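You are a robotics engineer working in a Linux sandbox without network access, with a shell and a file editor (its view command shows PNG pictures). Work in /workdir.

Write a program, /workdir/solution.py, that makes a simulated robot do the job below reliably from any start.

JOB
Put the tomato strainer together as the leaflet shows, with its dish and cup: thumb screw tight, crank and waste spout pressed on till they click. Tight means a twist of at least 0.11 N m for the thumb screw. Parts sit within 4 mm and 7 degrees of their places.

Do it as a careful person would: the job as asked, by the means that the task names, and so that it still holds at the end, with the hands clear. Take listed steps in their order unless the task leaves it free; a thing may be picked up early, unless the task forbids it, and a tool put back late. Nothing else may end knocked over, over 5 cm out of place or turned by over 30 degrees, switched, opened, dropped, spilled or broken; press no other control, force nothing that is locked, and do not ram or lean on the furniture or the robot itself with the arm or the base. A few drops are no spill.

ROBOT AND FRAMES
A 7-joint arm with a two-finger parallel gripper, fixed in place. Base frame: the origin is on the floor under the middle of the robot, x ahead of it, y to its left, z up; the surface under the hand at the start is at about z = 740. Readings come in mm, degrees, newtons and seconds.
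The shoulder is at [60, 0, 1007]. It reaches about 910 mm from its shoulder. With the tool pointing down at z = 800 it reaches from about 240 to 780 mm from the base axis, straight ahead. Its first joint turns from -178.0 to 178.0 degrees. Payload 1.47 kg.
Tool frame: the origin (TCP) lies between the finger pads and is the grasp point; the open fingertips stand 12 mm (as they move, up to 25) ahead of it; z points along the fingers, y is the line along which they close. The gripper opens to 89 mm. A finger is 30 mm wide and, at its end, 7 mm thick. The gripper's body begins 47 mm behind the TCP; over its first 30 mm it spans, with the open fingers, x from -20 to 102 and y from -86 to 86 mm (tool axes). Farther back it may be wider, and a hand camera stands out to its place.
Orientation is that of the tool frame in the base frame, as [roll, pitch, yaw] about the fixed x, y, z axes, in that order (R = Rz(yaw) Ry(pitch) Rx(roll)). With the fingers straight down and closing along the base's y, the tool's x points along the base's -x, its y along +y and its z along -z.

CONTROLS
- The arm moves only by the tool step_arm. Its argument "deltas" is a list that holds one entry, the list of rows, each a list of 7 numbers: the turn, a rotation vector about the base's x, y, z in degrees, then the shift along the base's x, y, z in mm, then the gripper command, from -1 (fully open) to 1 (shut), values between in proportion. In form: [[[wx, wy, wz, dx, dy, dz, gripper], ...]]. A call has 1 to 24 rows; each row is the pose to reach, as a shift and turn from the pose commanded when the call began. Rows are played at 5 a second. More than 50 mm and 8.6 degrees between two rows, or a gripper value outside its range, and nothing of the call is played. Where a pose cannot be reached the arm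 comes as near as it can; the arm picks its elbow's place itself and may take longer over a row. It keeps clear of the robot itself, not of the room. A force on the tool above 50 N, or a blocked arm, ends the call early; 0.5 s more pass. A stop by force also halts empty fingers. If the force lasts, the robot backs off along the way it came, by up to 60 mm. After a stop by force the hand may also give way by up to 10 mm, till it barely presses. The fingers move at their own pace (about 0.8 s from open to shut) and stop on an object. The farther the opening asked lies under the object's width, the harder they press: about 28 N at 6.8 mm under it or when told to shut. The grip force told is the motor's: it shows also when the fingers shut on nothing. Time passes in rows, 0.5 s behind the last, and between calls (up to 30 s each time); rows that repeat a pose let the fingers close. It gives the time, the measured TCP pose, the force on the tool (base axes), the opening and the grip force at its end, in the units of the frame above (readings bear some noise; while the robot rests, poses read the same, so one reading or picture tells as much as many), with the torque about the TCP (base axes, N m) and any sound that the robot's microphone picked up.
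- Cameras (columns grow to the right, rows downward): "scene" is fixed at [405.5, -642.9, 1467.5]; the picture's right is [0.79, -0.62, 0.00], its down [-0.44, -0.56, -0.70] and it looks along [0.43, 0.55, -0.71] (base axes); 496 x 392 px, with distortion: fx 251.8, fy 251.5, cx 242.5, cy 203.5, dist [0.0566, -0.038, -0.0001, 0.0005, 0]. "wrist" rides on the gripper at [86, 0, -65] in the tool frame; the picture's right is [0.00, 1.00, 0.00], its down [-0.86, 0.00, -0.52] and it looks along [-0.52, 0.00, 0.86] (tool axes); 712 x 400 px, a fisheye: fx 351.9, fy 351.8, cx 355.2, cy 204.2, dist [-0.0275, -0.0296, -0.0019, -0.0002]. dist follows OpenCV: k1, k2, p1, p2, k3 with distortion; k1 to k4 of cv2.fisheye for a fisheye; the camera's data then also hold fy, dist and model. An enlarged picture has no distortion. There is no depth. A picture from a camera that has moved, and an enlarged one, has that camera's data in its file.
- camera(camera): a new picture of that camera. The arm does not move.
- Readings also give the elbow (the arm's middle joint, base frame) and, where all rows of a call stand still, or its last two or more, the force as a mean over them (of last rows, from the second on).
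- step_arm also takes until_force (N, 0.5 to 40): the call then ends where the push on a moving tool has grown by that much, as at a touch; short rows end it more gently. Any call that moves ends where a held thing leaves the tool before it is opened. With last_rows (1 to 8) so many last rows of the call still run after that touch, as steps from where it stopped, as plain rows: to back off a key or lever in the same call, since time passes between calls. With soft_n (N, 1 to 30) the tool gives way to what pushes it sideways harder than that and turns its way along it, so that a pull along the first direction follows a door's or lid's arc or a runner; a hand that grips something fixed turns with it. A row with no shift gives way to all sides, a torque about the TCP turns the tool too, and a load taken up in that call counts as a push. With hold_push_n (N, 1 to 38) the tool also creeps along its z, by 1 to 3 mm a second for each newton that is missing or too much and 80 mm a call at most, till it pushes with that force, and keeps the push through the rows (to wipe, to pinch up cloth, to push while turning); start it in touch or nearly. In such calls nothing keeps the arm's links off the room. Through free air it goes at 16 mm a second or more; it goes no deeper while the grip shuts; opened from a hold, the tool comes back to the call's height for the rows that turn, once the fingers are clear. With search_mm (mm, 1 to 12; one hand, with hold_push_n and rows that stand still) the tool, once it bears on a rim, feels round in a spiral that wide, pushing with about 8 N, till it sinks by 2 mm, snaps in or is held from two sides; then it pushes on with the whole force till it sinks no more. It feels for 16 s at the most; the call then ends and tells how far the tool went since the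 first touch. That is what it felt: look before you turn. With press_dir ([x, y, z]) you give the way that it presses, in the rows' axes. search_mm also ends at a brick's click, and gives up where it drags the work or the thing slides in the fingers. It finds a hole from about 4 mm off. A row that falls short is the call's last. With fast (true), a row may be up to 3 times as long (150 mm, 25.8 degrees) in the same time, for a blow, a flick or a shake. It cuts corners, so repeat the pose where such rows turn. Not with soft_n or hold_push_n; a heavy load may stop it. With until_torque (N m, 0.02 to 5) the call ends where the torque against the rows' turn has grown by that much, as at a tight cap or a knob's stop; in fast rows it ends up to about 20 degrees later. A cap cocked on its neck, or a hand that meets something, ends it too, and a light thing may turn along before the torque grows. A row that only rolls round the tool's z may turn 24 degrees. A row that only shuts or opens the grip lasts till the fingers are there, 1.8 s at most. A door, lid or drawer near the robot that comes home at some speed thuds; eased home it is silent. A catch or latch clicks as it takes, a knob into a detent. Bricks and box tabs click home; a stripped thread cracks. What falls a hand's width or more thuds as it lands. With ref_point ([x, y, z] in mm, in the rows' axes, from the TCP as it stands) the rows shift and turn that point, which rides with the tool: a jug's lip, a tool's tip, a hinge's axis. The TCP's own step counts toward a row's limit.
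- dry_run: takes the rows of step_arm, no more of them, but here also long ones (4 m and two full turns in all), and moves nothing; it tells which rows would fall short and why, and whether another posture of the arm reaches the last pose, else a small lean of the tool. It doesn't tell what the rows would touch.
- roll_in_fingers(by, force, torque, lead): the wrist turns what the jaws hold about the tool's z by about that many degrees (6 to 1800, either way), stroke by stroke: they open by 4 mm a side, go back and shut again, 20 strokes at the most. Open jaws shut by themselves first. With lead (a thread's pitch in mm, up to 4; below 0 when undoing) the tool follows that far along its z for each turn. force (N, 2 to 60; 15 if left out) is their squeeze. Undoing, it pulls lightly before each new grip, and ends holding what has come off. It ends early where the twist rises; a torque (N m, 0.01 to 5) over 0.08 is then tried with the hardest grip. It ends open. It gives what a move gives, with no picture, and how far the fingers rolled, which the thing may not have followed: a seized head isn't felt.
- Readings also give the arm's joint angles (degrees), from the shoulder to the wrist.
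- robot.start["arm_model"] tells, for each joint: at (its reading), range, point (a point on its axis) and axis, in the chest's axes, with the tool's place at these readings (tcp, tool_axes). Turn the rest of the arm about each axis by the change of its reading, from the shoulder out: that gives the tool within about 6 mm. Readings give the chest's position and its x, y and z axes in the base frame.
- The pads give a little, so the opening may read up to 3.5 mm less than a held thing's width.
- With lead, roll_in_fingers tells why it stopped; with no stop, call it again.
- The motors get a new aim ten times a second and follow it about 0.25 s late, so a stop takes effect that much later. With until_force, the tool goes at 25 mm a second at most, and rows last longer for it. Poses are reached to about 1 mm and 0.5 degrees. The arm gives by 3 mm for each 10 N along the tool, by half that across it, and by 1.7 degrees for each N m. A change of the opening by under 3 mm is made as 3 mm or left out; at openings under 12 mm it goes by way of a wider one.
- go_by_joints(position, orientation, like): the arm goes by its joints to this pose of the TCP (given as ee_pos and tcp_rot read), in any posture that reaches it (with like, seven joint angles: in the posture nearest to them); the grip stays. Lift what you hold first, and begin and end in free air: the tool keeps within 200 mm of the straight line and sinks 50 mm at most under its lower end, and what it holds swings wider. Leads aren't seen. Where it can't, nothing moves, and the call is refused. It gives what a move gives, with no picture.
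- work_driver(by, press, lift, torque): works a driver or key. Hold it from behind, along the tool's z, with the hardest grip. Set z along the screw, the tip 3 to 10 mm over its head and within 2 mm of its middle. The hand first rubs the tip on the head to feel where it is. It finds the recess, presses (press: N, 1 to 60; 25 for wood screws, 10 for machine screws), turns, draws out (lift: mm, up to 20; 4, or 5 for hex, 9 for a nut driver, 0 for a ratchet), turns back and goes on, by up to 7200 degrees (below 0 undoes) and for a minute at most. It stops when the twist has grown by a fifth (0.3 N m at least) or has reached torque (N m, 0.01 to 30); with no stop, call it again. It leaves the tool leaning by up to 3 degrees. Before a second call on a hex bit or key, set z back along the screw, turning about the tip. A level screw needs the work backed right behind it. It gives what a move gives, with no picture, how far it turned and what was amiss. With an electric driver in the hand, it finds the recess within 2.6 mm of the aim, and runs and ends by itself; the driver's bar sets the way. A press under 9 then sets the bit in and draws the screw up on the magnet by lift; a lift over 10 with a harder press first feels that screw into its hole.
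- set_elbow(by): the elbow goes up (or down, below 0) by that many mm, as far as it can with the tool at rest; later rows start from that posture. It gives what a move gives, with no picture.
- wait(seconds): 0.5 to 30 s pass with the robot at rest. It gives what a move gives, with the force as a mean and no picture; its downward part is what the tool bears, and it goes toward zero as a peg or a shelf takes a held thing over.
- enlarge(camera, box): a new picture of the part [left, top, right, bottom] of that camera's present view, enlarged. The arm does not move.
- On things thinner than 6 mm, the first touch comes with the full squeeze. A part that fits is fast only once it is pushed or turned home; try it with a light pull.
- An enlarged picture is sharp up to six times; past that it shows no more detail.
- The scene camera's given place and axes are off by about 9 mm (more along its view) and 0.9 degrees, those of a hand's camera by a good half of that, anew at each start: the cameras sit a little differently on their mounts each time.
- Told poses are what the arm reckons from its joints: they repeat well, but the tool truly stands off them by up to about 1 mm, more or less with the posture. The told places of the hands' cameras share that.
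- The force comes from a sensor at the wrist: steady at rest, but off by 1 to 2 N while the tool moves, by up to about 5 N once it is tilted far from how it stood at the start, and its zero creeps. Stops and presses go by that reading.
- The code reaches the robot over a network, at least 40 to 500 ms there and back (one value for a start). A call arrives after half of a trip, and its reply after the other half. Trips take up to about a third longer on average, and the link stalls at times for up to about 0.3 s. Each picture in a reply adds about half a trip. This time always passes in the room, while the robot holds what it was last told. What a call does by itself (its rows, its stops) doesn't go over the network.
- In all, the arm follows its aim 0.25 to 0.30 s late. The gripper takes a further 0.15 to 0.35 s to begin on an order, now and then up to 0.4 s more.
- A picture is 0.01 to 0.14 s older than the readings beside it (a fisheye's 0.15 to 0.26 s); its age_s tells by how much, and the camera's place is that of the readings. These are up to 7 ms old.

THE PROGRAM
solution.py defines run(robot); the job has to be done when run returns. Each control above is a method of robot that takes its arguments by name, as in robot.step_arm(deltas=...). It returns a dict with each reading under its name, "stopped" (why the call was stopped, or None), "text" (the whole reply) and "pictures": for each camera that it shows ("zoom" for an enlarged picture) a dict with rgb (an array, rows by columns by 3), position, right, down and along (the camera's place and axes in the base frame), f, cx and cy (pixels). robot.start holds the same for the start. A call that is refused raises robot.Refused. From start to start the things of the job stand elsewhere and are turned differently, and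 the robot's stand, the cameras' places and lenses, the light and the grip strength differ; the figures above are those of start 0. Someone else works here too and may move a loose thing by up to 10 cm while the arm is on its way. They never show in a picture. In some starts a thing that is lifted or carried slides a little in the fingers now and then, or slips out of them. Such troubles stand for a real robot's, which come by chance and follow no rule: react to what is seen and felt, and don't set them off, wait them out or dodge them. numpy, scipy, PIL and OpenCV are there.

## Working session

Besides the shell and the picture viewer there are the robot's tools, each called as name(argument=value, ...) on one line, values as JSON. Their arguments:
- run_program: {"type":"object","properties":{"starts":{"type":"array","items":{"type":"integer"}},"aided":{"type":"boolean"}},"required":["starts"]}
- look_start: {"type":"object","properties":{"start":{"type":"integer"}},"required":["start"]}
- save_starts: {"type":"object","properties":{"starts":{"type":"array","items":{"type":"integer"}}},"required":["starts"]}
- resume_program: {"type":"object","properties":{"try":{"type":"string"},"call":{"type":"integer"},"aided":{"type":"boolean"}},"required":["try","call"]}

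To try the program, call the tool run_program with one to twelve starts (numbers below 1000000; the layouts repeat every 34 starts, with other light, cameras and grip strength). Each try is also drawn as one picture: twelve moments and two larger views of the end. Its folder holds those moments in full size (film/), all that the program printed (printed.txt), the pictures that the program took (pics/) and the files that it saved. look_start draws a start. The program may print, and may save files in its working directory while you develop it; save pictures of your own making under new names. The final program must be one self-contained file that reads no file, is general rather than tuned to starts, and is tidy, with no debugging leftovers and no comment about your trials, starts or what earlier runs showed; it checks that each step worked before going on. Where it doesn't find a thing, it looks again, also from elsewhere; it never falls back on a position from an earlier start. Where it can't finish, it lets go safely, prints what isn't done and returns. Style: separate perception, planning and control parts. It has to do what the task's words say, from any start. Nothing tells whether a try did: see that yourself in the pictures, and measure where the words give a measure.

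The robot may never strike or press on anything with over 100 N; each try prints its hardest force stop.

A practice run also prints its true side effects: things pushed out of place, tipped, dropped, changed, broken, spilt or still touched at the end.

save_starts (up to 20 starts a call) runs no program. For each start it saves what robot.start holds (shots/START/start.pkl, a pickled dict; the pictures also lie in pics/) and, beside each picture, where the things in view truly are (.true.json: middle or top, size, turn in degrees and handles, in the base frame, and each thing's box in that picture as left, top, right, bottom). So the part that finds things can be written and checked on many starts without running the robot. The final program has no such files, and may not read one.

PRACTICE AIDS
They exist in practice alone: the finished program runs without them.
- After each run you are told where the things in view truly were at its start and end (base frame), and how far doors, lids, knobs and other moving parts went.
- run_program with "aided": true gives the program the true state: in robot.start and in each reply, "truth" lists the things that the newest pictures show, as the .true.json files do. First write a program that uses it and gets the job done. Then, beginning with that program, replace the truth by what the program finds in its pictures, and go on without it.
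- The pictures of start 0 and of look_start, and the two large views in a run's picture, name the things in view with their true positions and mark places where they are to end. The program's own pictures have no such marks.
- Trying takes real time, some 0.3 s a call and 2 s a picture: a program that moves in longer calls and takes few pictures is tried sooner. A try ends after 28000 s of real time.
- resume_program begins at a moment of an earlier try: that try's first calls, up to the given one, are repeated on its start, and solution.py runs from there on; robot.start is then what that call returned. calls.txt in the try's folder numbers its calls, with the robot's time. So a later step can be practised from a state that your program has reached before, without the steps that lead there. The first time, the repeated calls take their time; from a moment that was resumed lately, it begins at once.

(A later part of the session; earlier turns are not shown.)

```bash
cd /workdir && cat src/60_job*
```

```text
# =============================================================================
# Control: handling the parts
# =============================================================================

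class Fitter:
    """Takes parts up and fits them."""
    # Sideways shifts (mm) for the tries at a seat.
    NUDGES = ((0, 0), (0, 0), (1.3, 0), (-1.3, 0), (0, 1.3), (0, -1.3))

    def __init__(self, robot):
        self.arm, self.room = Arm(robot), Room()
        self.scout = Scout(self.arm, self.room)
        self.planner = self.scout.planner
        self.grip = None
        self.clicked = set()

    def home(self, name, stand=None):
        """Where a part belongs.  The spout follows the screen, which hangs a little in the barrel."""
        places = self.room.places
        home = places['stand'] @ SEATS[name].home
        if name == 'spout':
            home = places['screen'] @ pose(Z * apply(inverse(places['screen']), home[:3, 3])[2])
        return home if stand is None else stand @ inverse(places['stand']) @ home

    def way_out(self, name):
        return self.room.places['stand'][:3, :3] @ SEATS[name].out

    def offsets(self, name, T):
        """How far a pose stands out of the part's seat, how far to its side, and its tilt from it."""
        home, out = self.home(name), self.way_out(name)
        shift = apply(T, SEATS[name].borne) - apply(home, SEATS[name].borne)
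        tilt = angle_between(T[:3, 2], home[:3, 2])
        if name == 'dish':
            tilt = max(tilt, min(angle_between(T[:3, 0], side * home[:3, 0]) for side in (1, -1)))
        return shift @ out, norm(shift - (shift @ out) * out), tilt

    def is_on_its_way(self, name, T):
        """Whether a part at T is in its seat's mouth, so that it can only move along the way in."""
        out, aside, tilt = self.offsets(name, T)
        return abs(SEATS[name].out[2]) < 0.5 and out < SEATS[name].lead - 8 and aside < 8 and tilt < 12

    def take(self, name):
        """Grips a part, and lifts it unless it is in its seat's mouth."""
        arm, room = self.arm, self.room
        self.planner.seat_costs.clear()
        tool = None
        for _ in range(4):
            previous = tool
            _, plan = self.planner.grasp(name, room.places[name], self.home(name), near=previous)
            if plan is None:
                raise Missing(f'there is no way to grip the {name}', room.centre(name))
            grip, tool = plan
            if previous is not None and is_near(tool, previous, 20, 20):
                break
            arm.opening = grip.opening
            self.scout.go(shifted(tool, Z * HOVER))
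            self.scout.inspect(name)
        arm.opening = grip.opening
        arm.settle(shifted(tool, Z * (HOVER - 15)))
        arm.follow(path_through([arm.tool, shifted(tool, Z * 8)], 5) + path_through([shifted(tool, Z * 8), tool], 2),
                   until_force=4)
        if is_near(arm.tool, tool, 3.5, 5):
            arm.grip(grip.squeeze)
        if not arm.is_holding or abs(arm.gap - grip.width) > 6:
            arm.grip(grip.opening)
            arm.shift(Z * HOVER)
            raise Missing(f'the fingers missed the {name}', room.centre(name))
        place = room.places.pop(name)
        room.load = name, shifted(inverse(arm.tool) @ place, -Y * (inverse(arm.tool) @ tool)[1, 3])
        self.grip = grip
        self.clicked.discard(name)
        if not self.is_on_its_way(name, place):
            arm.shift(Z * 45, stride=12)

    def let_go(self):
        """Opens the fingers and takes them away upwards."""
        name, held = self.room.load
        self.room.places[name], self.room.load = self.arm.tool @ held, None
        self.arm.grip(self.grip.release)
        self.arm.shift(Z * HOVER, stride=15)

    def lay_aside(self):
        """Puts the held part on the table, so that it can be gripped in a better way."""
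        name, held = self.room.load
        tool = self.planner.laying(name, held, self.arm.tool[:3, 3], self.home(name), self.grip.opening)
        self.scout.go(None if tool is None else shifted(tool, Z * 40))
        self.arm.move(shifted(tool, Z * 12), stride=4, until_force=3)
        self.arm.move(shifted(tool, -Z * 6), stride=1.2, until_force=2.5)
        self.scout.check_load()
        self.let_go()

    def seating(self, name, stand=None, near=None):
        return self.planner.seating(name, self.room.load[1], self.home(name, stand), self.grip.release, near,
                                    least=0.3, bend=34)[1]

    def insert(self, name):
        """Brings the held part to its seat and pushes it home.  Returns whether it got there."""
        arm, scout, seat, out = self.arm, self.scout, SEATS[name], self.way_out(name)
        quality = scout.inspect_load()
        if self.is_on_its_way(name, arm.tool @ self.room.load[1]):
            arm.shift(out * (seat.lead - self.offsets(name, arm.tool @ self.room.load[1])[0]), stride=4, until_force=20)
            arm.shift(above(out))
        tool = self.seating(name)
        if tool is None or not quality or self.grip.makeshift:
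            return False
        scout.go(shifted(tool, out * seat.lead + above(out)))
        stand = scout.stand_from_here(apply(self.home(name), seat.borne))
        across_way = axes_from(out, stand[:3, 1])[:, :2]
        for nudge in self.NUDGES:
            for _ in range(3):
                tool = self.seating(name, stand, near=tool)
                if tool is not None:
                    arm.settle(shifted(tool, out * seat.lead))
                    held = self.room.load[1]
                    quality = scout.inspect_load(enough=0.9 * quality)
                if tool is None or not quality:
                    arm.shift(above(out))
                    return False
                if is_near(held, self.room.load[1], 3, 3):
                    break
            tool = shifted(tool @ held @ inverse(self.room.load[1]), across_way @ nudge)
            if self.push_home(name, tool):
                return True
            arm.move(shifted(tool, out * seat.lead), stride=5)
            scout.check_load()
        arm.shift(above(out))
        return False

    def push_home(self, name, tool):
        """Goes along the way in to the tool pose, gently.  Returns whether the part is home, with its click."""
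        arm, seat, out = self.arm, SEATS[name], self.way_out(name)
        rows = path_through([arm.tool, shifted(tool, out * seat.lead)], 2)
        for (start, _), (end, stride) in zip(seat.legs, seat.legs[1:]):
            rows += path_through([shifted(tool, out * start), shifted(tool, out * end)], stride)
        arm.heard = ''
        try:
            arm.follow(rows, until_force=seat.push)
            self.scout.check_load()
            if (arm.tool - tool)[:3, 3] @ out > (6 if seat.snaps else 2.2):
                return False
            for _ in range(4):
                if seat.snaps and not arm.heard_click and arm.force @ out < 22:
                    arm.shift(-out * 3, stride=1, until_force=12)
            return arm.heard_click or not seat.snaps
        finally:
            if arm.heard_click:
                self.clicked.add(name)

    def is_home(self, name):
        """Whether a part is in its seat.  One that has clicked on hangs from what it sits on, and may sag."""
        out, aside, tilt = self.offsets(name, self.room.places[name])
        return np.hypot(max(out, 0) if name == 'screw' else out, aside) < (6 if SEATS[name].snaps else 3) and tilt < 6

    def look_at_seat(self, name, lean):
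        """A picture of a part at the stand, taken from the robot's side."""
        distance = 150 + 1.3 * SHAPES[name].radius
        self.scout.face(self.room.centre(name), distance, heading(self.room.places['stand'][:3, 1]), lean)
        return self.scout.picture_of(name)

    def measure(self, name, views):
        """Notes the place of a part at the stand."""
        quality, T = sight_seated(name, self.room.places[name], views)
        if quality > Scout.AGREED:
            self.room.places[name] = T
        return quality > Scout.AGREED

    def is_seated(self, name):
        """Looks at a part from here, if in doubt also from other sides, and tells whether it is in its seat."""
        views = [self.scout.picture_of(name)] if self.scout.sees(name) else []
        seen = False
        for lean in (65, 20, None):
            seen = bool(views) and self.measure(name, views)
            if seen and self.is_home(name):
                return True
            if lean:
                views.append(self.look_at_seat(name, lean))
        if not seen:
            raise Missing(f'the {name} has not stayed in its place', self.room.centre(name))
        return False

    def tighten_screw(self, name):
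        """Screws in the thumb screw that stands in its boss.  Returns whether it is tight."""
        if not self.place(name):
            return False
        arm, scout, home = self.arm, self.scout, self.home('screw')
        start = self.room.places['screw'][2, 3]
        tool = pose((*home[:2, 3], start + 27 + fingertip(24.5)), tool_axes(heading(home[:3, 3])))
        arm.opening = 40
        scout.go(shifted(tool, Z * 40))
        tool = shifted(tool, (self.home('screw', scout.stand_from_here(home[:3, 3])) - home)[:3, 3] * (1, 1, 0))
        arm.settle(shifted(tool, Z * 25))
        arm.move(tool, stride=3, until_force=4)
        stopped = 'the fingers do not get round it'
        if is_near(arm.tool, tool, 3, 3):
            for degrees in (1440, 1080, 720):
                stopped = arm.roll(degrees, SCREW_TWIST, SCREW_PITCH)
                if stopped:
                    break
        arm.grip(40)
        arm.shift(Z * HOVER)
        self.room.places['screw'] = shifted(home, -Z * SCREW_TRAVEL)
        if not self.measure('screw', [self.look_at_seat('screw', lean) for lean in (90, 50)]):
            raise Missing('the thumb screw is not in its boss', home[:3, 3])
        return 'twist' in (stopped or '') and self.offsets('screw', self.room.places['screw'])[0] < 1.7 - SCREW_TRAVEL

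    def hang_crank(self, name):
        """Sets the crank hanging straight down, by closing the fingers loosely round its handle."""
        arm, home = self.arm, self.home(name)
        if angle_between(self.room.places[name][:3, 0], home[:3, 0]) < 2:
            return True
        tool = self.planner.straightening(home)
        if tool is not None:
            arm.opening = 60
            self.scout.go(shifted(tool, Z * 90))
            arm.move(tool, stride=5, until_force=4)
            if is_near(arm.tool, tool, 4, 4):
                arm.grip(24)
                arm.grip(50)
            arm.shift(Z * 90)
        self.measure(name, [self.look_at_seat(name, 40)])
        return angle_between(self.room.places[name][:3, 0], home[:3, 0]) < 6

    def place(self, name):
        """Gets a part into its seat from wherever it is.  Returns whether it is there."""
        if not self.room.load:
            if self.is_home(name) and (name in self.clicked or not SEATS[name].snaps):
                return True
            if name == 'spout':
                self.measure('screen', [self.look_at_seat('screen', lean) for lean in (75, 20)])
            self.take(name)
        if not self.insert(name):
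            self.lay_aside()
            return False
        self.let_go()
        if name == 'crank':
            self.arm.rest(10)
            self.room.places[name] = pose(self.room.places[name][:3, 3], self.home(name)[:3, :3])
        return self.is_seated(name)

    def clear_away(self, name):
        """Moves a part out of the way of the work.  Returns whether it is."""
        if not self.room.load:
            self.take(name)
        self.scout.inspect_load()
        self.lay_aside()
        self.scout.inspect(name)
        return not self.room.is_in_the_way(name)


# =============================================================================
# The job
# =============================================================================

class Job:
    TRIES = 7

    def __init__(self, robot):
        self.fitter = Fitter(robot)
        self.arm, self.room, self.scout = self.fitter.arm, self.fitter.room, self.fitter.scout
        self.done = []

    def persist(self, action, name):
        """Does something with a part, trying again after mishaps.  Returns whether it is done."""
        near = self.room.places['stand'][:3, 3]
        for _ in range(self.TRIES):
            try:
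                if name not in self.room.places and not self.room.load:
                    self.scout.search(name, near)
                if action(name):
                    return True
                print(f'Trying again: the {name} is not yet where it should be.')
            except Missing as mishap:
                print(f'Trying again: {mishap}.')
                self.room.places.pop(name, None)
                near = mishap.near
            except Mishap as mishap:
                print(f'Trying again: {mishap}.')
        return False

    def steps(self):
        """The leaflet's steps as (action, part), with what has to be moved out of their way."""
        fitter = self.fitter
        for name in SEATS:
            for other in ('plunger', 'hopper') if name in ('bushing', 'crank') else ():
                if self.room.is_in_the_way(other):
                    yield fitter.clear_away, other
            yield fitter.tighten_screw if name == 'screw' else fitter.place, name
            self.done.append(name)
            print(f'The {name} is in its place.')
            if name == 'crank':
                yield fitter.hang_crank, name

    def work(self):
        self.scout.survey()
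        for action, name in self.steps():
            if not self.persist(action, name):
                return

    def finish(self):
        """Leaves nothing in the hand, and the hand clear."""
        if self.room.load:
            self.fitter.lay_aside()
        self.arm.opening = FULL_OPENING
        self.scout.overlook((480, 0), 420)


def run(robot):
    job = Job(robot)
    for part in (job.work, job.finish):
        try:
            part()
        except (Mishap, robot.Refused) as mishap:
            print(f'Stopped: {mishap}.')
    left = [name for name in SEATS if name not in job.done]
    print('Not done: ' + ', '.join(left) + '.' if left else 'The strainer is put together.')
```

```bash
cd /workdir && cat src/00_head.py src/15_parts.py src/18_steps.py
```

```text
"""Puts the tomato strainer together as its leaflet shows.

Order of work: dish, cup, auger, screen, thumb screw, bushing, crank, spout,
hopper, plunger.  Lengths are in mm, angles in degrees, poses are 4x4 matrices
in the robot's base frame.

Parts of this file: geometry, models, perception, planning, control, the job.
"""
from contextlib import contextmanager
from functools import lru_cache
from itertools import product
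from operator import itemgetter

import cv2
import numpy as np
from scipy.ndimage import gaussian_filter1d
from scipy.spatial.transform import Rotation


# =============================================================================
# Geometry
# =============================================================================

X, Y, Z = np.eye(3)


def unit(v):
    v = np.asarray(v, float)
    return v / np.maximum(np.linalg.norm(v, axis=-1, keepdims=True), 1e-12)


def norm(v):
    return float(np.linalg.norm(v))


def rot(vector):
    """Rotation matrix of a rotation vector in degrees."""
    return Rotation.from_rotvec(np.array(vector, float), degrees=True).as_matrix()


def rotvec(matrix):
    return Rotation.from_matrix(matrix).as_rotvec(degrees=True)


def roll_pitch_yaw(matrix):
    yaw = heading(matrix[:, 0])
    pitch = float(np.degrees(np.arctan2(-matrix[2, 0], np.hypot(*matrix[:2, 0]))))
    return [heading((rot(Y * -pitch) @ rot(Z * -yaw) @ matrix)[1:, 1]), pitch, yaw]


def pose(position=(0, 0, 0), axes=None):
    T = np.eye(4)
    T[:3, 3] = position
    if axes is not None:
        T[:3, :3] = axes
    return T


def inverse(T):
    return pose(-T[:3, :3].T @ T[:3, 3], T[:3, :3].T)


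def apply(T, points):
    return np.asarray(points, float) @ T[:3, :3].T + T[:3, 3]


def shifted(T, shift):
    return pose(T[:3, 3] + shift, T[:3, :3])


def turned(T, vector, about):
    """T turned by a rotation vector about the given point."""
    R = rot(vector)
    return pose(np.asarray(about) - R @ about, R) @ T


def axes_from(z, x):
    """Axes with the given z, and with x as near as can be to the given one."""
    z = unit(z)
    y = unit(np.cross(z, x))
    return np.column_stack([np.cross(y, z), y, z])


def bearing(degrees):
    """Level unit vector with that heading."""
    return rot(Z * degrees)[:, 0]


def heading(v):
    return float(np.degrees(np.arctan2(v[1], v[0])))


def angle_between(a, b):
    return float(np.degrees(np.arccos(np.clip(unit(a) @ unit(b), -1, 1))))


def shortest_turn(a, b):
    """Rotation vector that takes direction a to direction b."""
    return unit(np.cross(a, b)) * angle_between(a, b)


def turn_between(A, B):
    """The angle between two poses' axes."""
    return float(np.degrees(np.arccos(np.clip((np.trace(A[:3, :3].T @ B[:3, :3]) - 1) / 2, -1, 1))))


def is_near(A, B, distance, angle):
    return norm((A - B)[:3, 3]) <= distance and turn_between(A, B) <= angle


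def wrapped(degrees):
    return (degrees + 180) % 360 - 180


def rod(colour, *outline, **more):
    """Solid lathe from its outer (r, z) points, by rising z."""
    return Lathe(colour, [*outline, (0, outline[-1][1]), (0, outline[0][1])], **more)


# The stand's frame lies on the table under the throat; its x points to the spout.
AXIS_HEIGHT = 104.8
BARREL = pose((0, 0, AXIS_HEIGHT), axes_from(X, -Z))
BOARD_TOP, THROAT_TOP, BOSS_TOP = 12.0, 154.8, 144.8
REAR_X, BOSS_X, MOUTH_X = -40.0, 63.0, 75.0

STAND = Shape(
    Block('wood', (-59.8, -69.9, 0), (257.8, 69.9, BOARD_TOP), corner=2),
    Lathe('pale', [(26.9, -37.5), (26.9, 46), (31.4, 50), (31.4, MOUTH_X), (27.1, MOUTH_X), (25.4, 72.5), (25.4, 50),
                   (21.9, 50), (19.9, 47.6), (19.9, -30), (10.3, -30), (10.3, -38), (11.8, REAR_X), (22.8, REAR_X)], BARREL),
    Lathe('pale', [(24, 114), (24, THROAT_TOP), (20.4, THROAT_TOP), (18.4, 152.5), (18.4, 114)], smooth=(0, 4)),
    Lathe('pale', [(8, 132), (8, BOSS_TOP), (4.6, BOSS_TOP), (3.1, 143.1), (3.1, 132)], pose((BOSS_X, 0, 0)), smooth=(0, 4)),
    rod('pale', (40, BOARD_TOP), (40, 18.8)),
    Block('pale', (-18, -13, 15), (18, 13, 82), corner=3),
    *(rod('pale', (4.4, BOARD_TOP), (4.4, 13.5), place=pose((x, y, 0)), smooth=(0,))
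      for x in (-48, 246) for y in (-58, 58)))

SHAPES = {
    'stand': STAND,
    'leaflet': Shape(*(Block('pale', (x, -1, 0), (x + 105, 1, 282), pose((0, 96.5 * side, 0), rot(X * 20 * side)))
                       for x in (-210, -105, 0, 105) for side in (-1, 1))),
    'rest': Shape(*(Block('wood', (x, -32, 0), (x + 111, 32, 10)) for x in np.arange(5) * 111 - 277.5)),
    'dish': Shape(Block('pale', (-44.9, -53.9, 0), (44.9, 53.9, 42), corner=10.5, wall=3.8)),
    'cup': Shape(Lathe('yellow', [(25, 0), (28, 52), (24.9, 52), (22, 3), (0, 3), (0, 0)], smooth=(3,))),
    'auger': Shape(rod('pale', (3, 0), (4.9, 2), (4.9, 42)),
                   rod('pale', (19, 42), (19, 45.6), (11, 45.6), (11, 147), (4.1, 226.8), smooth=(2, 3)),
                   Coil('pale', [(50.9, 19), (62.8, 19), (74.7, 19), (86.6, 19), (98.5, 19), (110.5, 19),
                                  (121.9, 18.1), (130, 16.4), (138, 16.4), (146, 16.4), (154.1, 15.5),
                                  (162.1, 14.6), (170.2, 13.6), (178.2, 12.7), (186.3, 11.7), (194.3, 10.8),
                                  (202.3, 9.8), (210.3, 8.9), (218.4, 8)], 2.95)),
    'screen': Shape(Lathe('pale', [(22.9, 0), (24.9, 2), (24.9, 9), (22.8, 9), (22.8, 17), (24.9, 17), (24.9, 29),
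                                   (21.6, 29), (13, 96), (13, 108), (11.4, 110), (9, 110), (17.6, 0)])),
    'screw': Shape(rod('pale', (2, 0), (2.8, 1), (2.8, 19.7), smooth=(1,)),
                   rod('black', (4.9, 19.7), (4.9, 24), (12.2, 24), (12.2, 36.5), (10.7, 38))),
    'bushing': Shape(Lathe('blue', [(8.3, 0), (9.8, 1.8), (9.8, 9), (16, 9), (16, 21), (5.4, 21), (5.4, 2), (7, 0)])),
    'crank': Shape(Lathe('pale', [(11, 0), (11, 25), (0, 25), (0, 18), (5.4, 18), (5.4, 1.8), (7.3, 0)], smooth=(3, 4)),
                   Block('pale', (9, -6.2, 18.5), (73.5, 6.2, 24.5)),
                   rod('orange', (7.8, 25), (11, 32), (11, 66), (6.9, 72), place=pose((68, 0, 0)), smooth=(1, 2))),
    'spout': Shape(Lathe('orange', [(18, 0), (18, 50), (14.3, 50), (9, 12), (13.4, 12), (13.4, 2.2), (15.1, 0)])),
    'hopper': Shape(Lathe('pale', [(18, 0), (18, 15), (24, 15), (24, 26.6), (58.4, 68.7), (58.4, 88), (53.7, 88),
                                    (53.7, 69), (20.3, 29), (14.6, 26), (14.6, 0)], smooth=(7, 8, 9))),
    'plunger': Shape(rod('orange', (13.5, 0), (13.5, 29), (19.5, 29), (19.5, 34.2), (11, 40.2), (11, 111.5),
                         (15.9, 119), (15.9, 123.5), (10.8, 128.5), smooth=(1, 4, 5))),
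    'block': Shape(Block('wood', (-56, -30, 0), (56, 30, 24)),
                   Lathe('wood', [(3.6, 23), (3.6, 24), (3.5, 24), (3.5, 23)], pose((-37, 0, 0)), smooth=(0, 1, 3)),
                   Lathe('wood', [(14.4, 23), (14.4, 24), (14.3, 24), (14.3, 23)], pose((31, 0, 0)), smooth=(0, 1, 3))),
}


# The colour by which each thing is first picked out, and the middle of that patch.
MARKS = {'stand': ('wood', (115, 0, 12)), 'leaflet': ('pale', (0, 0, 90)), 'rest': ('wood', (0, 0, 10)),
         'block': ('wood', (0, 0, 15)), 'dish': ('pale', (0, 0, 21)), 'cup': ('yellow', (0, 0, 26)),
         'auger': ('pale', (0, 0, 115)), 'screen': ('pale', (0, 0, 45)), 'screw': ('black', (0, 0, 30)),
         'bushing': ('blue', (0, 0, 12)), 'crank': ('orange', (68, 0, 48)), 'spout': ('orange', (0, 0, 25)),
         'hopper': ('pale', (0, 0, 65)), 'plunger': ('orange', (0, 0, 62))}

TABLE, CRADLE = 740.0, 786.0


def resting(name, tilt, level=TABLE):
    """A thing on a level surface, its z tilted from upright about its x."""
    R = rot(X * tilt)
    return pose(Z * (level - (SHAPES[name].points @ R[2]).min()), R)


# How things may lie on a level surface (tilts from upright); the first way is the handiest.
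TILTS = {'dish': (0, 180), 'cup': (0, 86.7, 180), 'auger': (90, 95.8), 'screen': (98.6, 90, 0),
         'screw': (90, 180, 67.4), 'bushing': (90, 180, 0), 'crank': (-90, 90), 'spout': (90, 0, 180),
         'hopper': (0, 59.5, 180), 'plunger': (0, 92.3, 180)}
CRADLED = ('auger', 'screen', 'bushing', 'spout')


def attitudes(name):
    """All ways that a thing may lie, the one in which it is laid out first."""
    cradled = [pose(Z * CRADLE, rot(X * 90))] if name in CRADLED else []
    return cradled + [resting(name, tilt) for tilt in TILTS.get(name, (0,))]


# =============================================================================
# Models: how the parts are held, and where they go
# =============================================================================

class Grip:
    """The tool's pose in a part's frame, with the fingers closed on a point of it.

    The fingers close along one direction and reach past the point along another (approach);
    pitch swings the hand about the first.  squeeze is the opening asked for when holding.
    A makeshift grip serves only to lay the part out anew.
    """
    HALF_PAD = 15.0

    def __init__(self, point, closing, approach, width, reach, pitch, cost, squeeze=0.0, makeshift=False):
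        self.approach, self.width, self.squeeze, self.makeshift = approach, width, squeeze, makeshift
        self.opening, self.release = width + 20, width + 14
        self.cost = cost + 0.25 * abs(pitch)
        z = rot(closing * pitch) @ approach
        x = np.cross(closing, z)
        aside = max(self.HALF_PAD - 0.7 * reach, 0) * min(abs(pitch) / 30, 1)
        depth = (reach - (self.HALF_PAD - aside) * abs(x @ approach)) / (z @ approach)
        self.tool = pose(point + z * (depth - fingertip(width)) - x * aside * np.sign(x @ approach), axes_from(z, x))


def grips(point, closing, approach, width, reach, pitches, costs=(0, 0), **more):
    """Grips for some pitches, with the camera on the one side and on the other."""
    return [Grip(np.array(point, float), side * closing, approach, width, reach, side * pitch, cost, **more)
            for pitch in pitches for side, cost in zip((1, -1), costs)]


def across(station, width, reach, pitches, costs=(0, 0), **more):
    """Grips across a round part.  A pitch swings the hand to its +z; the first cost is for the camera there."""
    return grips((0, 0, station), Y, -X, width, reach, [-pitch for pitch in pitches], costs, **more)


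def from_end(station, end, width, reach, pitches, cost=0, **more):
    """Grips across a round part from its +z or -z end."""
    return grips((0, 0, station), Y, -end * Z, width, reach, pitches, (cost, cost), **more)


GRIPS = {
    'dish': grips((0, 52, 32), Y, -Z, 3.8, 14, (0, 20, -20)) + grips((43, 0, 32), X, -Z, 3.8, 14, (0, 20, -20), (5, 5)),
    'cup': from_end(47, 1, 55, 18, (0, 20, 40, 55)) + across(30, 53, 14, (0, 30, -30), (40, 40)),
    'auger': across(170, 30, 12, (0, 20, 35), (0, 60)) + across(95, 37, 12, (0, 30, -30), (70, 70)),
    'screen': across(62, 38, 10, (0, 20, 35), (0, 60)) + across(80, 34, 10, (45, 60, -30), (50, 70)),
    'screw': (across(31, 24.5, 10, (45, 30, 15), (70, 0)) + across(31, 24.5, 10, (0, -20, -45), (20, 0))
              + grips((0, 0, 19), Z, -X, 38, 10, (0, 30, -30, 45, -45), makeshift=True)),
    'bushing': (across(27.5, 31, 4.5, (0,), (0, 60), squeeze=28.5)
                + across(15, 31, 9, (45, 30, 0, -30, -45, -60), (30, 30), squeeze=28.5)
                + from_end(15, -1, 31, 4.5, (0, 45), 40, squeeze=28.5)),
    'crank': [grip for side in (1, -1)
              for grip in grips((35, 0, 21.5), side * Z, side * -Y, 6, 6.5, (0, 25, -25, 40, -40), (0, 25))
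              + grips((68, 0, 48), X, side * -Y, 22, 7, (0, 30, -30), makeshift=True)
              + grips((0, 0, 1), X, side * -Y, 22, 7, (0,), (30, 30), makeshift=True)],
    'spout': across(27, 36, 8, (0,), (0, 30)) + across(30, 36, 12, (25, 45, 60, -25, -45, -60), (10, 30)),
    'hopper': grips((56, 0, 80), X, -Z, 5, 10, (0, 20, -20, 35, -35, 50, -50)) + from_end(8, -1, 36, 6, (0, 30, 50), 40),
    'plunger': from_end(120, 1, 31.5, 12, (0, 20, 35, 50)) + across(120, 31.5, 11, (30, 0, -30), (20, 20)),
}


class Seat:
    """A part's place in the stand's frame, and the way there.

    out: the direction from which it comes; legs: (distance from its place, mm a row), the first
    being where it is still free; push: the force (N) at which it is taken to have met something;
    borne: where along its z the seat bears it.
    """

    def __init__(self, home, out, legs, push, borne=15.0, snaps=False):
        self.home, self.out, self.legs, self.push, self.snaps = home, out, legs, push, snaps
        self.lead, self.borne = legs[0][0], Z * borne


def on_axis(x, direction):
    return pose((x, 0, AXIS_HEIGHT), axes_from(direction, -Z))


# In the leaflet's order.
SEATS = {
    'dish': Seat(pose((124, 0, 14)), Z, ((45, 0), (10, 4), (-3, 1.5)), 4),
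    'cup': Seat(pose((212, 0, 14)), Z, ((50, 0), (12, 4), (-3, 1.5)), 4),
    'auger': Seat(on_axis(-72, X), X, ((160, 0), (90, 5), (70, 2), (8, 5), (-4, 1.2)), 12, borne=110),
    'screen': Seat(on_axis(50, X), X, ((118, 0), (32, 5), (15, 1.2), (-5, 1.2)), 12),
    'screw': Seat(pose((BOSS_X, 0, BOSS_TOP - 10)), Z, ((45, 0), (15, 4), (-2, 0.8)), 8),
    'bushing': Seat(on_axis(-31, -X), -X, ((48, 0), (32, 1.5), (12, 3), (-3, 1)), 9),
    'crank': Seat(on_axis(-53, -X), -X, ((27, 0), (13, 1.5), (5, 2), (-4, 1)), 9, snaps=True),
    'spout': Seat(on_axis(149, X), X, ((22, 0), (-4, 1.2)), 12, snaps=True),
    'hopper': Seat(pose((0, 0, THROAT_TOP - 15)), Z, ((45, 0), (20, 4), (-3, 1.2)), 6),
    'plunger': Seat(pose((0, 0, THROAT_TOP - 17)), Z, ((115, 0), (34, 5), (20, 1.5), (7, 3), (-3, 1.2)), 5, borne=40),
}
SCREW_TRAVEL, SCREW_PITCH, SCREW_TWIST = 6.0, 1.0, 0.2
```

```bash
cd /workdir && cat src/40_arm.py src/45_eyes.py src/50_hand.py
```

```text
# =============================================================================
# Control: the arm
# =============================================================================

class Arm:
    """Moves the tool, and keeps the newest readings and what has been heard."""
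    ROWS = 24

    def __init__(self, robot):
        self.robot, self.reading = robot, robot.start
        self.opening = FULL_OPENING
        self.heard = ''

    def note(self, reply):
        self.reading = reply
        self.heard += ' '.join(line for line in reply['text'].splitlines() if 'heard' in line)
        return reply['stopped']

    @property
    def tool(self):
        axes = Rotation.from_euler('xyz', self.reading['tcp_rot'], degrees=True).as_matrix()
        return pose(self.reading['ee_pos'], axes)

    @property
    def joints(self):
        return np.array(self.reading['joint angles'], float)

    @property
    def gap(self):
        return float(self.reading['finger_gap'])

    @property
    def force(self):
        return np.array(self.reading['ft_force'], float)

    @property
    def is_holding(self):
        return self.gap > 1.2 and self.reading['finger_force'] > 1.2

    @property
    def heard_click(self):
        return 'snap' in self.heard or 'click' in self.heard

    def rest(self, seconds=0.5):
        self.note(self.robot.wait(seconds=seconds))

    def follow(self, poses, **options):
        """Goes through the poses, five a second.  Returns why it stopped early, or None."""
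        command = float(np.clip(1 - 2 * self.opening / FULL_OPENING, -1, 1))
        before = self.force
        for first in range(0, len(poses), self.ROWS):
            if norm(self.force - before) > options.get('until_force', np.inf):
                return 'the push has grown'
            start = self.tool
            rows = [[*rotvec(T[:3, :3] @ start[:3, :3].T), *(T[:3, 3] - start[:3, 3]), command]
                    for T in poses[first:first + self.ROWS]]
            stopped = self.note(self.robot.step_arm(deltas=[np.round(rows, 4).tolist()], **options))
            if stopped:
                return stopped
        return None

    def move(self, *targets, stride=30.0, **options):
        return self.follow(path_through([self.tool, *targets], stride), **options)

    def shift(self, shift, stride=20.0, **options):
        return self.move(shifted(self.tool, shift), stride=stride, **options)

    def settle(self, *targets):
        """Goes to a near pose as exactly as the arm can, and comes to rest."""
        return self.follow(path_through([self.tool, *targets], 15) + [targets[-1]] * 2)

    def swing(self, target, joints):
        return self.note(self.robot.go_by_joints(position=target[:3, 3].tolist(),
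                                                 orientation=roll_pitch_yaw(target[:3, :3]), like=joints.tolist()))

    def grip(self, opening):
        self.opening = opening
        self.follow([self.tool] * 3)

    def roll(self, degrees, torque, pitch):
        """Screws in what lies between the fingers.  Returns why it stopped, or None; it ends open."""
        stopped = self.note(self.robot.roll_in_fingers(by=degrees, force=15, torque=torque, lead=pitch))
        self.opening = max(self.gap, 36)
        return stopped


# =============================================================================
# Control: the hand's camera
# =============================================================================

class Eyes:
    """Takes pictures with the hand's camera."""
    SIZE = np.array([712, 400])

    def __init__(self, arm, room):
        self.arm, self.room = arm, room
        self.lens = arm.robot.start['pictures']['wrist']
        told = pose(self.lens['position'], axes_from(self.lens['along'], self.lens['right']))
        self.told_mount = self.mount = inverse(arm.tool) @ told
        self.tone = None

    def lens_here(self):
        return View(self.lens, self.arm.tool, self.mount)

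    def view(self, picture):
        axes = axes_from(picture['along'], picture['right']) @ self.told_mount[:3, :3].T
        tool = pose(self.arm.tool[:3, 3], axes)
        return View(picture, tool, self.mount, [(hand_shape(self.arm.gap), tool)])

    def tell_colours(self, views):
        if self.tone is None:
            self.tone = table_tone(views)
        for view in views:
            view.colours = colour_map(view, self.tone, view.covers[0][0])
        return views

    def wide(self):
        self.arm.rest()
        return self.view(self.arm.robot.camera(camera='wrist')['pictures']['wrist'])

    def close(self, name, points, margin=14.0):
        """An enlarged picture of some points of a thing, with a margin (mm) round them."""
        self.arm.rest()
        lens = self.lens_here()
        pixels = np.clip(lens.project(points), 0, self.SIZE)
        side = np.ptp(pixels, axis=0).max() + 2 * margin * lens.scale_at(points.mean(0))
        half = np.clip(side, 120, self.SIZE[1]) / 2
        middle = np.clip((pixels.min(0) + pixels.max(0)) / 2, half, self.SIZE - half)
        box = [int(round(v)) for v in (*(middle - half), *(middle + half))]
        view = self.view(self.arm.robot.enlarge(camera='wrist', box=box)['pictures']['zoom'])
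        things = {other: T for other, T in self.room.places.items() if other in SEATS or other == 'stand'}
        if self.room.load:
            things[self.room.load[0]] = view.tool @ self.room.load[1]
        sample = points[::len(points) // 150 + 1]
        view.covers += [(SHAPES[other], T) for other, T in things.items()
                        if other != name and SHAPES[other].hides(T, sample, view.eye).any()]
        return view


# =============================================================================
# Control: getting about, and finding things
# =============================================================================

class Mishap(Exception):
    """Something went wrong that another try may put right."""


class Missing(Mishap):
    """A part isn't where it was thought to be; near is where to look first."""

    def __init__(self, what, near):
        super().__init__(what)
        self.near = near


class Scout:
    """Takes the hand about the table, and keeps the room's places true."""
    SURVEY = ((600, -280), (550, -30), (640, 200), (560, 460))
    FARTHER = ((430, 130), (760, 330), (480, 620), (430, -330), (740, -60), (720, 560), (640, -470))
    FIXTURES = ('stand', 'leaflet', 'rest', 'block')
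    BY_SIZE = ('hopper', 'dish', 'cup', 'auger', 'screen', 'plunger', 'spout', 'crank', 'bushing', 'screw')
    AGREED = 0.47

    def __init__(self, arm, room):
        self.arm, self.room = arm, room
        self.eyes, self.planner = Eyes(arm, room), Planner(room)

    def check_load(self):
        if self.room.load and not self.arm.is_holding:
            name, held = self.room.load
            self.room.load = None
            raise Missing(f'the {name} slipped out of the fingers', apply(self.arm.tool @ held, SHAPES[name].centre))

    def go(self, goal):
        """Goes to a tool pose by a clear way."""
        arm = self.arm
        if goal is None:
            raise Mishap('no pose of the hand is in reach and clear')
        if not self.room.load and abs(arm.gap - arm.opening) > 4:
            arm.grip(arm.opening)
        for manners in (('direct', 'joints', 'lines'), ('direct', 'lines'), ('joints',)):
            legs = self.room.route(arm.tool, arm.joints, goal, arm.gap, manners)
            try:
                for target, joints in legs or ():
                    if joints is None and is_near(arm.tool, target, 1.5, 1):
                        continue
                    stopped = arm.move(target) if joints is None else arm.swing(target, joints)
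                    self.check_load()
                    if stopped:
                        raise Mishap(f'the arm was stopped on its way: {stopped}')
                    if not is_near(arm.tool, target, 6, 4):
                        break
            except arm.robot.Refused:
                continue
            if is_near(arm.tool, goal, 6, 4):
                return
        raise Mishap('the arm finds no way')

    def face(self, target, distance, facing=None, lean=31.0):
        self.go(self.planner.vantage(self.eyes.mount, target, distance, facing, lean))

    def overlook(self, spot, distance=460):
        self.face(np.array([*spot[:2], TABLE]), distance, facing=heading(spot) / 3)
        return self.eyes.wide()

    def survey(self):
        """Finds the stand, the parts and the things that are in the way."""
        places = self.room.places
        views = []
        for count, spot in enumerate(self.SURVEY + self.FARTHER, 1):
            views.append(self.overlook(spot))
            if count >= len(self.SURVEY):
                self.spot_all(('stand',), self.eyes.tell_colours(views))
            if 'stand' in places:
                break
        else:
            raise Mishap('the strainer\'s stand is not to be seen')
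        self.spot_all(self.FIXTURES[1:] + ('hopper', 'dish', 'cup', 'plunger'), views)
        self.calibrate()
        for view in views:
            view.camera = view.tool @ self.eyes.mount
        self.room.table = table_outline(views)
        self.spot_all(self.FIXTURES[1:] + self.BY_SIZE, views)

    def spot_all(self, names, views):
        """Notes the rough places of things that lie as they were laid out."""
        for name in names:
            found = Search(name, views, self.room.places).candidates(
                attitudes(name)[:1], lambda point: name not in CRADLED or self.room.is_over('rest', point, 10))
            if found and found[0][0] > 0.1:
                self.room.places[name] = found[0][1]
                if name in CRADLED:
                    self.lay_along_rest(name)

    def lay_along_rest(self, name):
        """A cradled part lies along the drying rest, the way round that it goes in."""
        places = self.room.places
        along = places['rest'][:3, 0]
        along = along * np.sign(along @ (places['stand'] @ SEATS[name].home)[:3, 2])
        places[name] = turned(places[name], Z * (heading(along) - heading(places[name][:3, 2])), self.room.centre(name))

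    def calibrate(self):
        """Measures the stand's place, and the camera's seat on the hand, from several sides."""
        stand, views, seen = self.room.places['stand'], [], []
        ahead = heading(stand[:3, 1])
        for target, distance, facing, lean in (((-10, 0, 110), 260, 90, 10), ((20, 0, 120), 230, 0, 0),
                                               ((90, 0, 30), 400, 0, 31), ((30, 0, 120), 260, 0, 55),
                                               ((50, 0, 110), 250, -90, 0)):
            self.face(apply(stand, target), distance, ahead + facing, lean)
            points = STAND.points if distance > 300 else STAND.points[STAND.points[:, 0] < 100]
            view = self.eyes.close('stand', apply(stand, points))
            rough = Search('stand', self.eyes.tell_colours([view]), {}).climb(stand)[1]
            seen.append(fit_pose(STAND, rough, [view], (6, 6, 6, 1, 1, 2), reaches=(6, 4, 2, 1)))
            views.append(view)
        self.room.places['stand'], self.eyes.mount = fit_stand_and_mount(seen, self.eyes.mount, views)

    def stand_from_here(self, near):
        """The stand's pose as this posture of the arm has it, seen round a point."""
        stand = self.room.places['stand']
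        points = apply(stand, part_skin('stand'))
        distances = np.linalg.norm(points - near, axis=1)
        view = self.eyes.close('stand', points[distances < distances.min() + 70])
        T = fit_pose(STAND, stand, [view], (0.8, 0.8, 0.8, 0.03, 0.03, 0.05), pose(near), reaches=(2, 1, 0.6))
        return T if agreement(STAND, T, [view]) > 0.55 else stand

    def sees(self, name):
        """Whether the whole of a thing lies within the picture from here."""
        lens = self.eyes.lens_here()
        return lens.holds(lens.project(apply(self.room.places[name], SHAPES[name].points)), 5).mean() > 0.8

    def picture_of(self, name, place=None):
        place = self.room.places[name] if place is None else place
        return self.eyes.close(name, apply(place, SHAPES[name].points))

    def inspect(self, name):
        """Measures the place of a loose part that is in view."""
        view = self.picture_of(name)
        quality, T = sight_lying(name, self.room.places[name], [view])
        if quality < self.AGREED + 0.15:
            rough = Search(name, self.eyes.tell_colours([view]), self.room.places).climb(self.room.places[name])[1]
            quality, T = best_first([(quality, T), sight_lying(name, rough, [view])])[0]
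        if quality < self.AGREED:
            raise Missing(f'the {name} is not where it was', self.room.centre(name))
        self.room.places[name] = T

    def inspect_load(self, enough=0.8):
        """Measures how the part sits in the fingers.  Returns how well the picture agrees, or 0 if it doesn't."""
        name, held = self.room.load
        view = self.picture_of(name, self.arm.tool @ held)
        self.check_load()
        quality, held = sight_held(name, held, view, enough)
        if quality < self.AGREED:
            return 0.0
        self.room.load = name, held
        return quality

    def search(self, name, near):
        """Looks for a lost part, first near a point and then all over the table."""
        room = self.room
        self.arm.opening = FULL_OPENING
        self.arm.rest(1.5)
        for spot in [near] + sorted(self.SURVEY + self.FARTHER, key=lambda spot: norm(near[:2] - spot)):
            try:
                search = Search(name, self.eyes.tell_colours([self.overlook(spot, 400)]), room.places)
                tried = []
                for score, T in search.candidates(attitudes(name), lambda point: room.from_table_edge(point) > -30):
                    centre = apply(T, SHAPES[name].centre)
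                    if score > 0.15 and len(tried) < 2 and all(norm(centre - other) > 50 for other in tried):
                        tried.append(centre)
                        if self.confirm(name, T):
                            return
            except Mishap as mishap:
                print(f'Looking for the {name}: {mishap}.')
        raise Mishap(f'the {name} is not to be seen')

    def confirm(self, name, rough):
        """Looks at a likely place from three sides, and notes the part's pose if it is there."""
        shape, views = SHAPES[name], []
        centre = apply(rough, shape.centre)
        with self.room.supposing(name, rough):
            for side in (-90, 0, 90):
                self.face(centre, 150 + 1.3 * shape.radius, heading(centre) + side, 0)
                views.append(self.eyes.close(name, apply(rough, shape.points), margin=30))
        search = Search(name, self.eyes.tell_colours(views), self.room.places)
        quality, T = sight_anyhow(name, search.guesses_round(rough, attitudes(name)), views)
        if quality > self.AGREED + 0.1:
            self.room.places[name] = T
        return name in self.room.places
```

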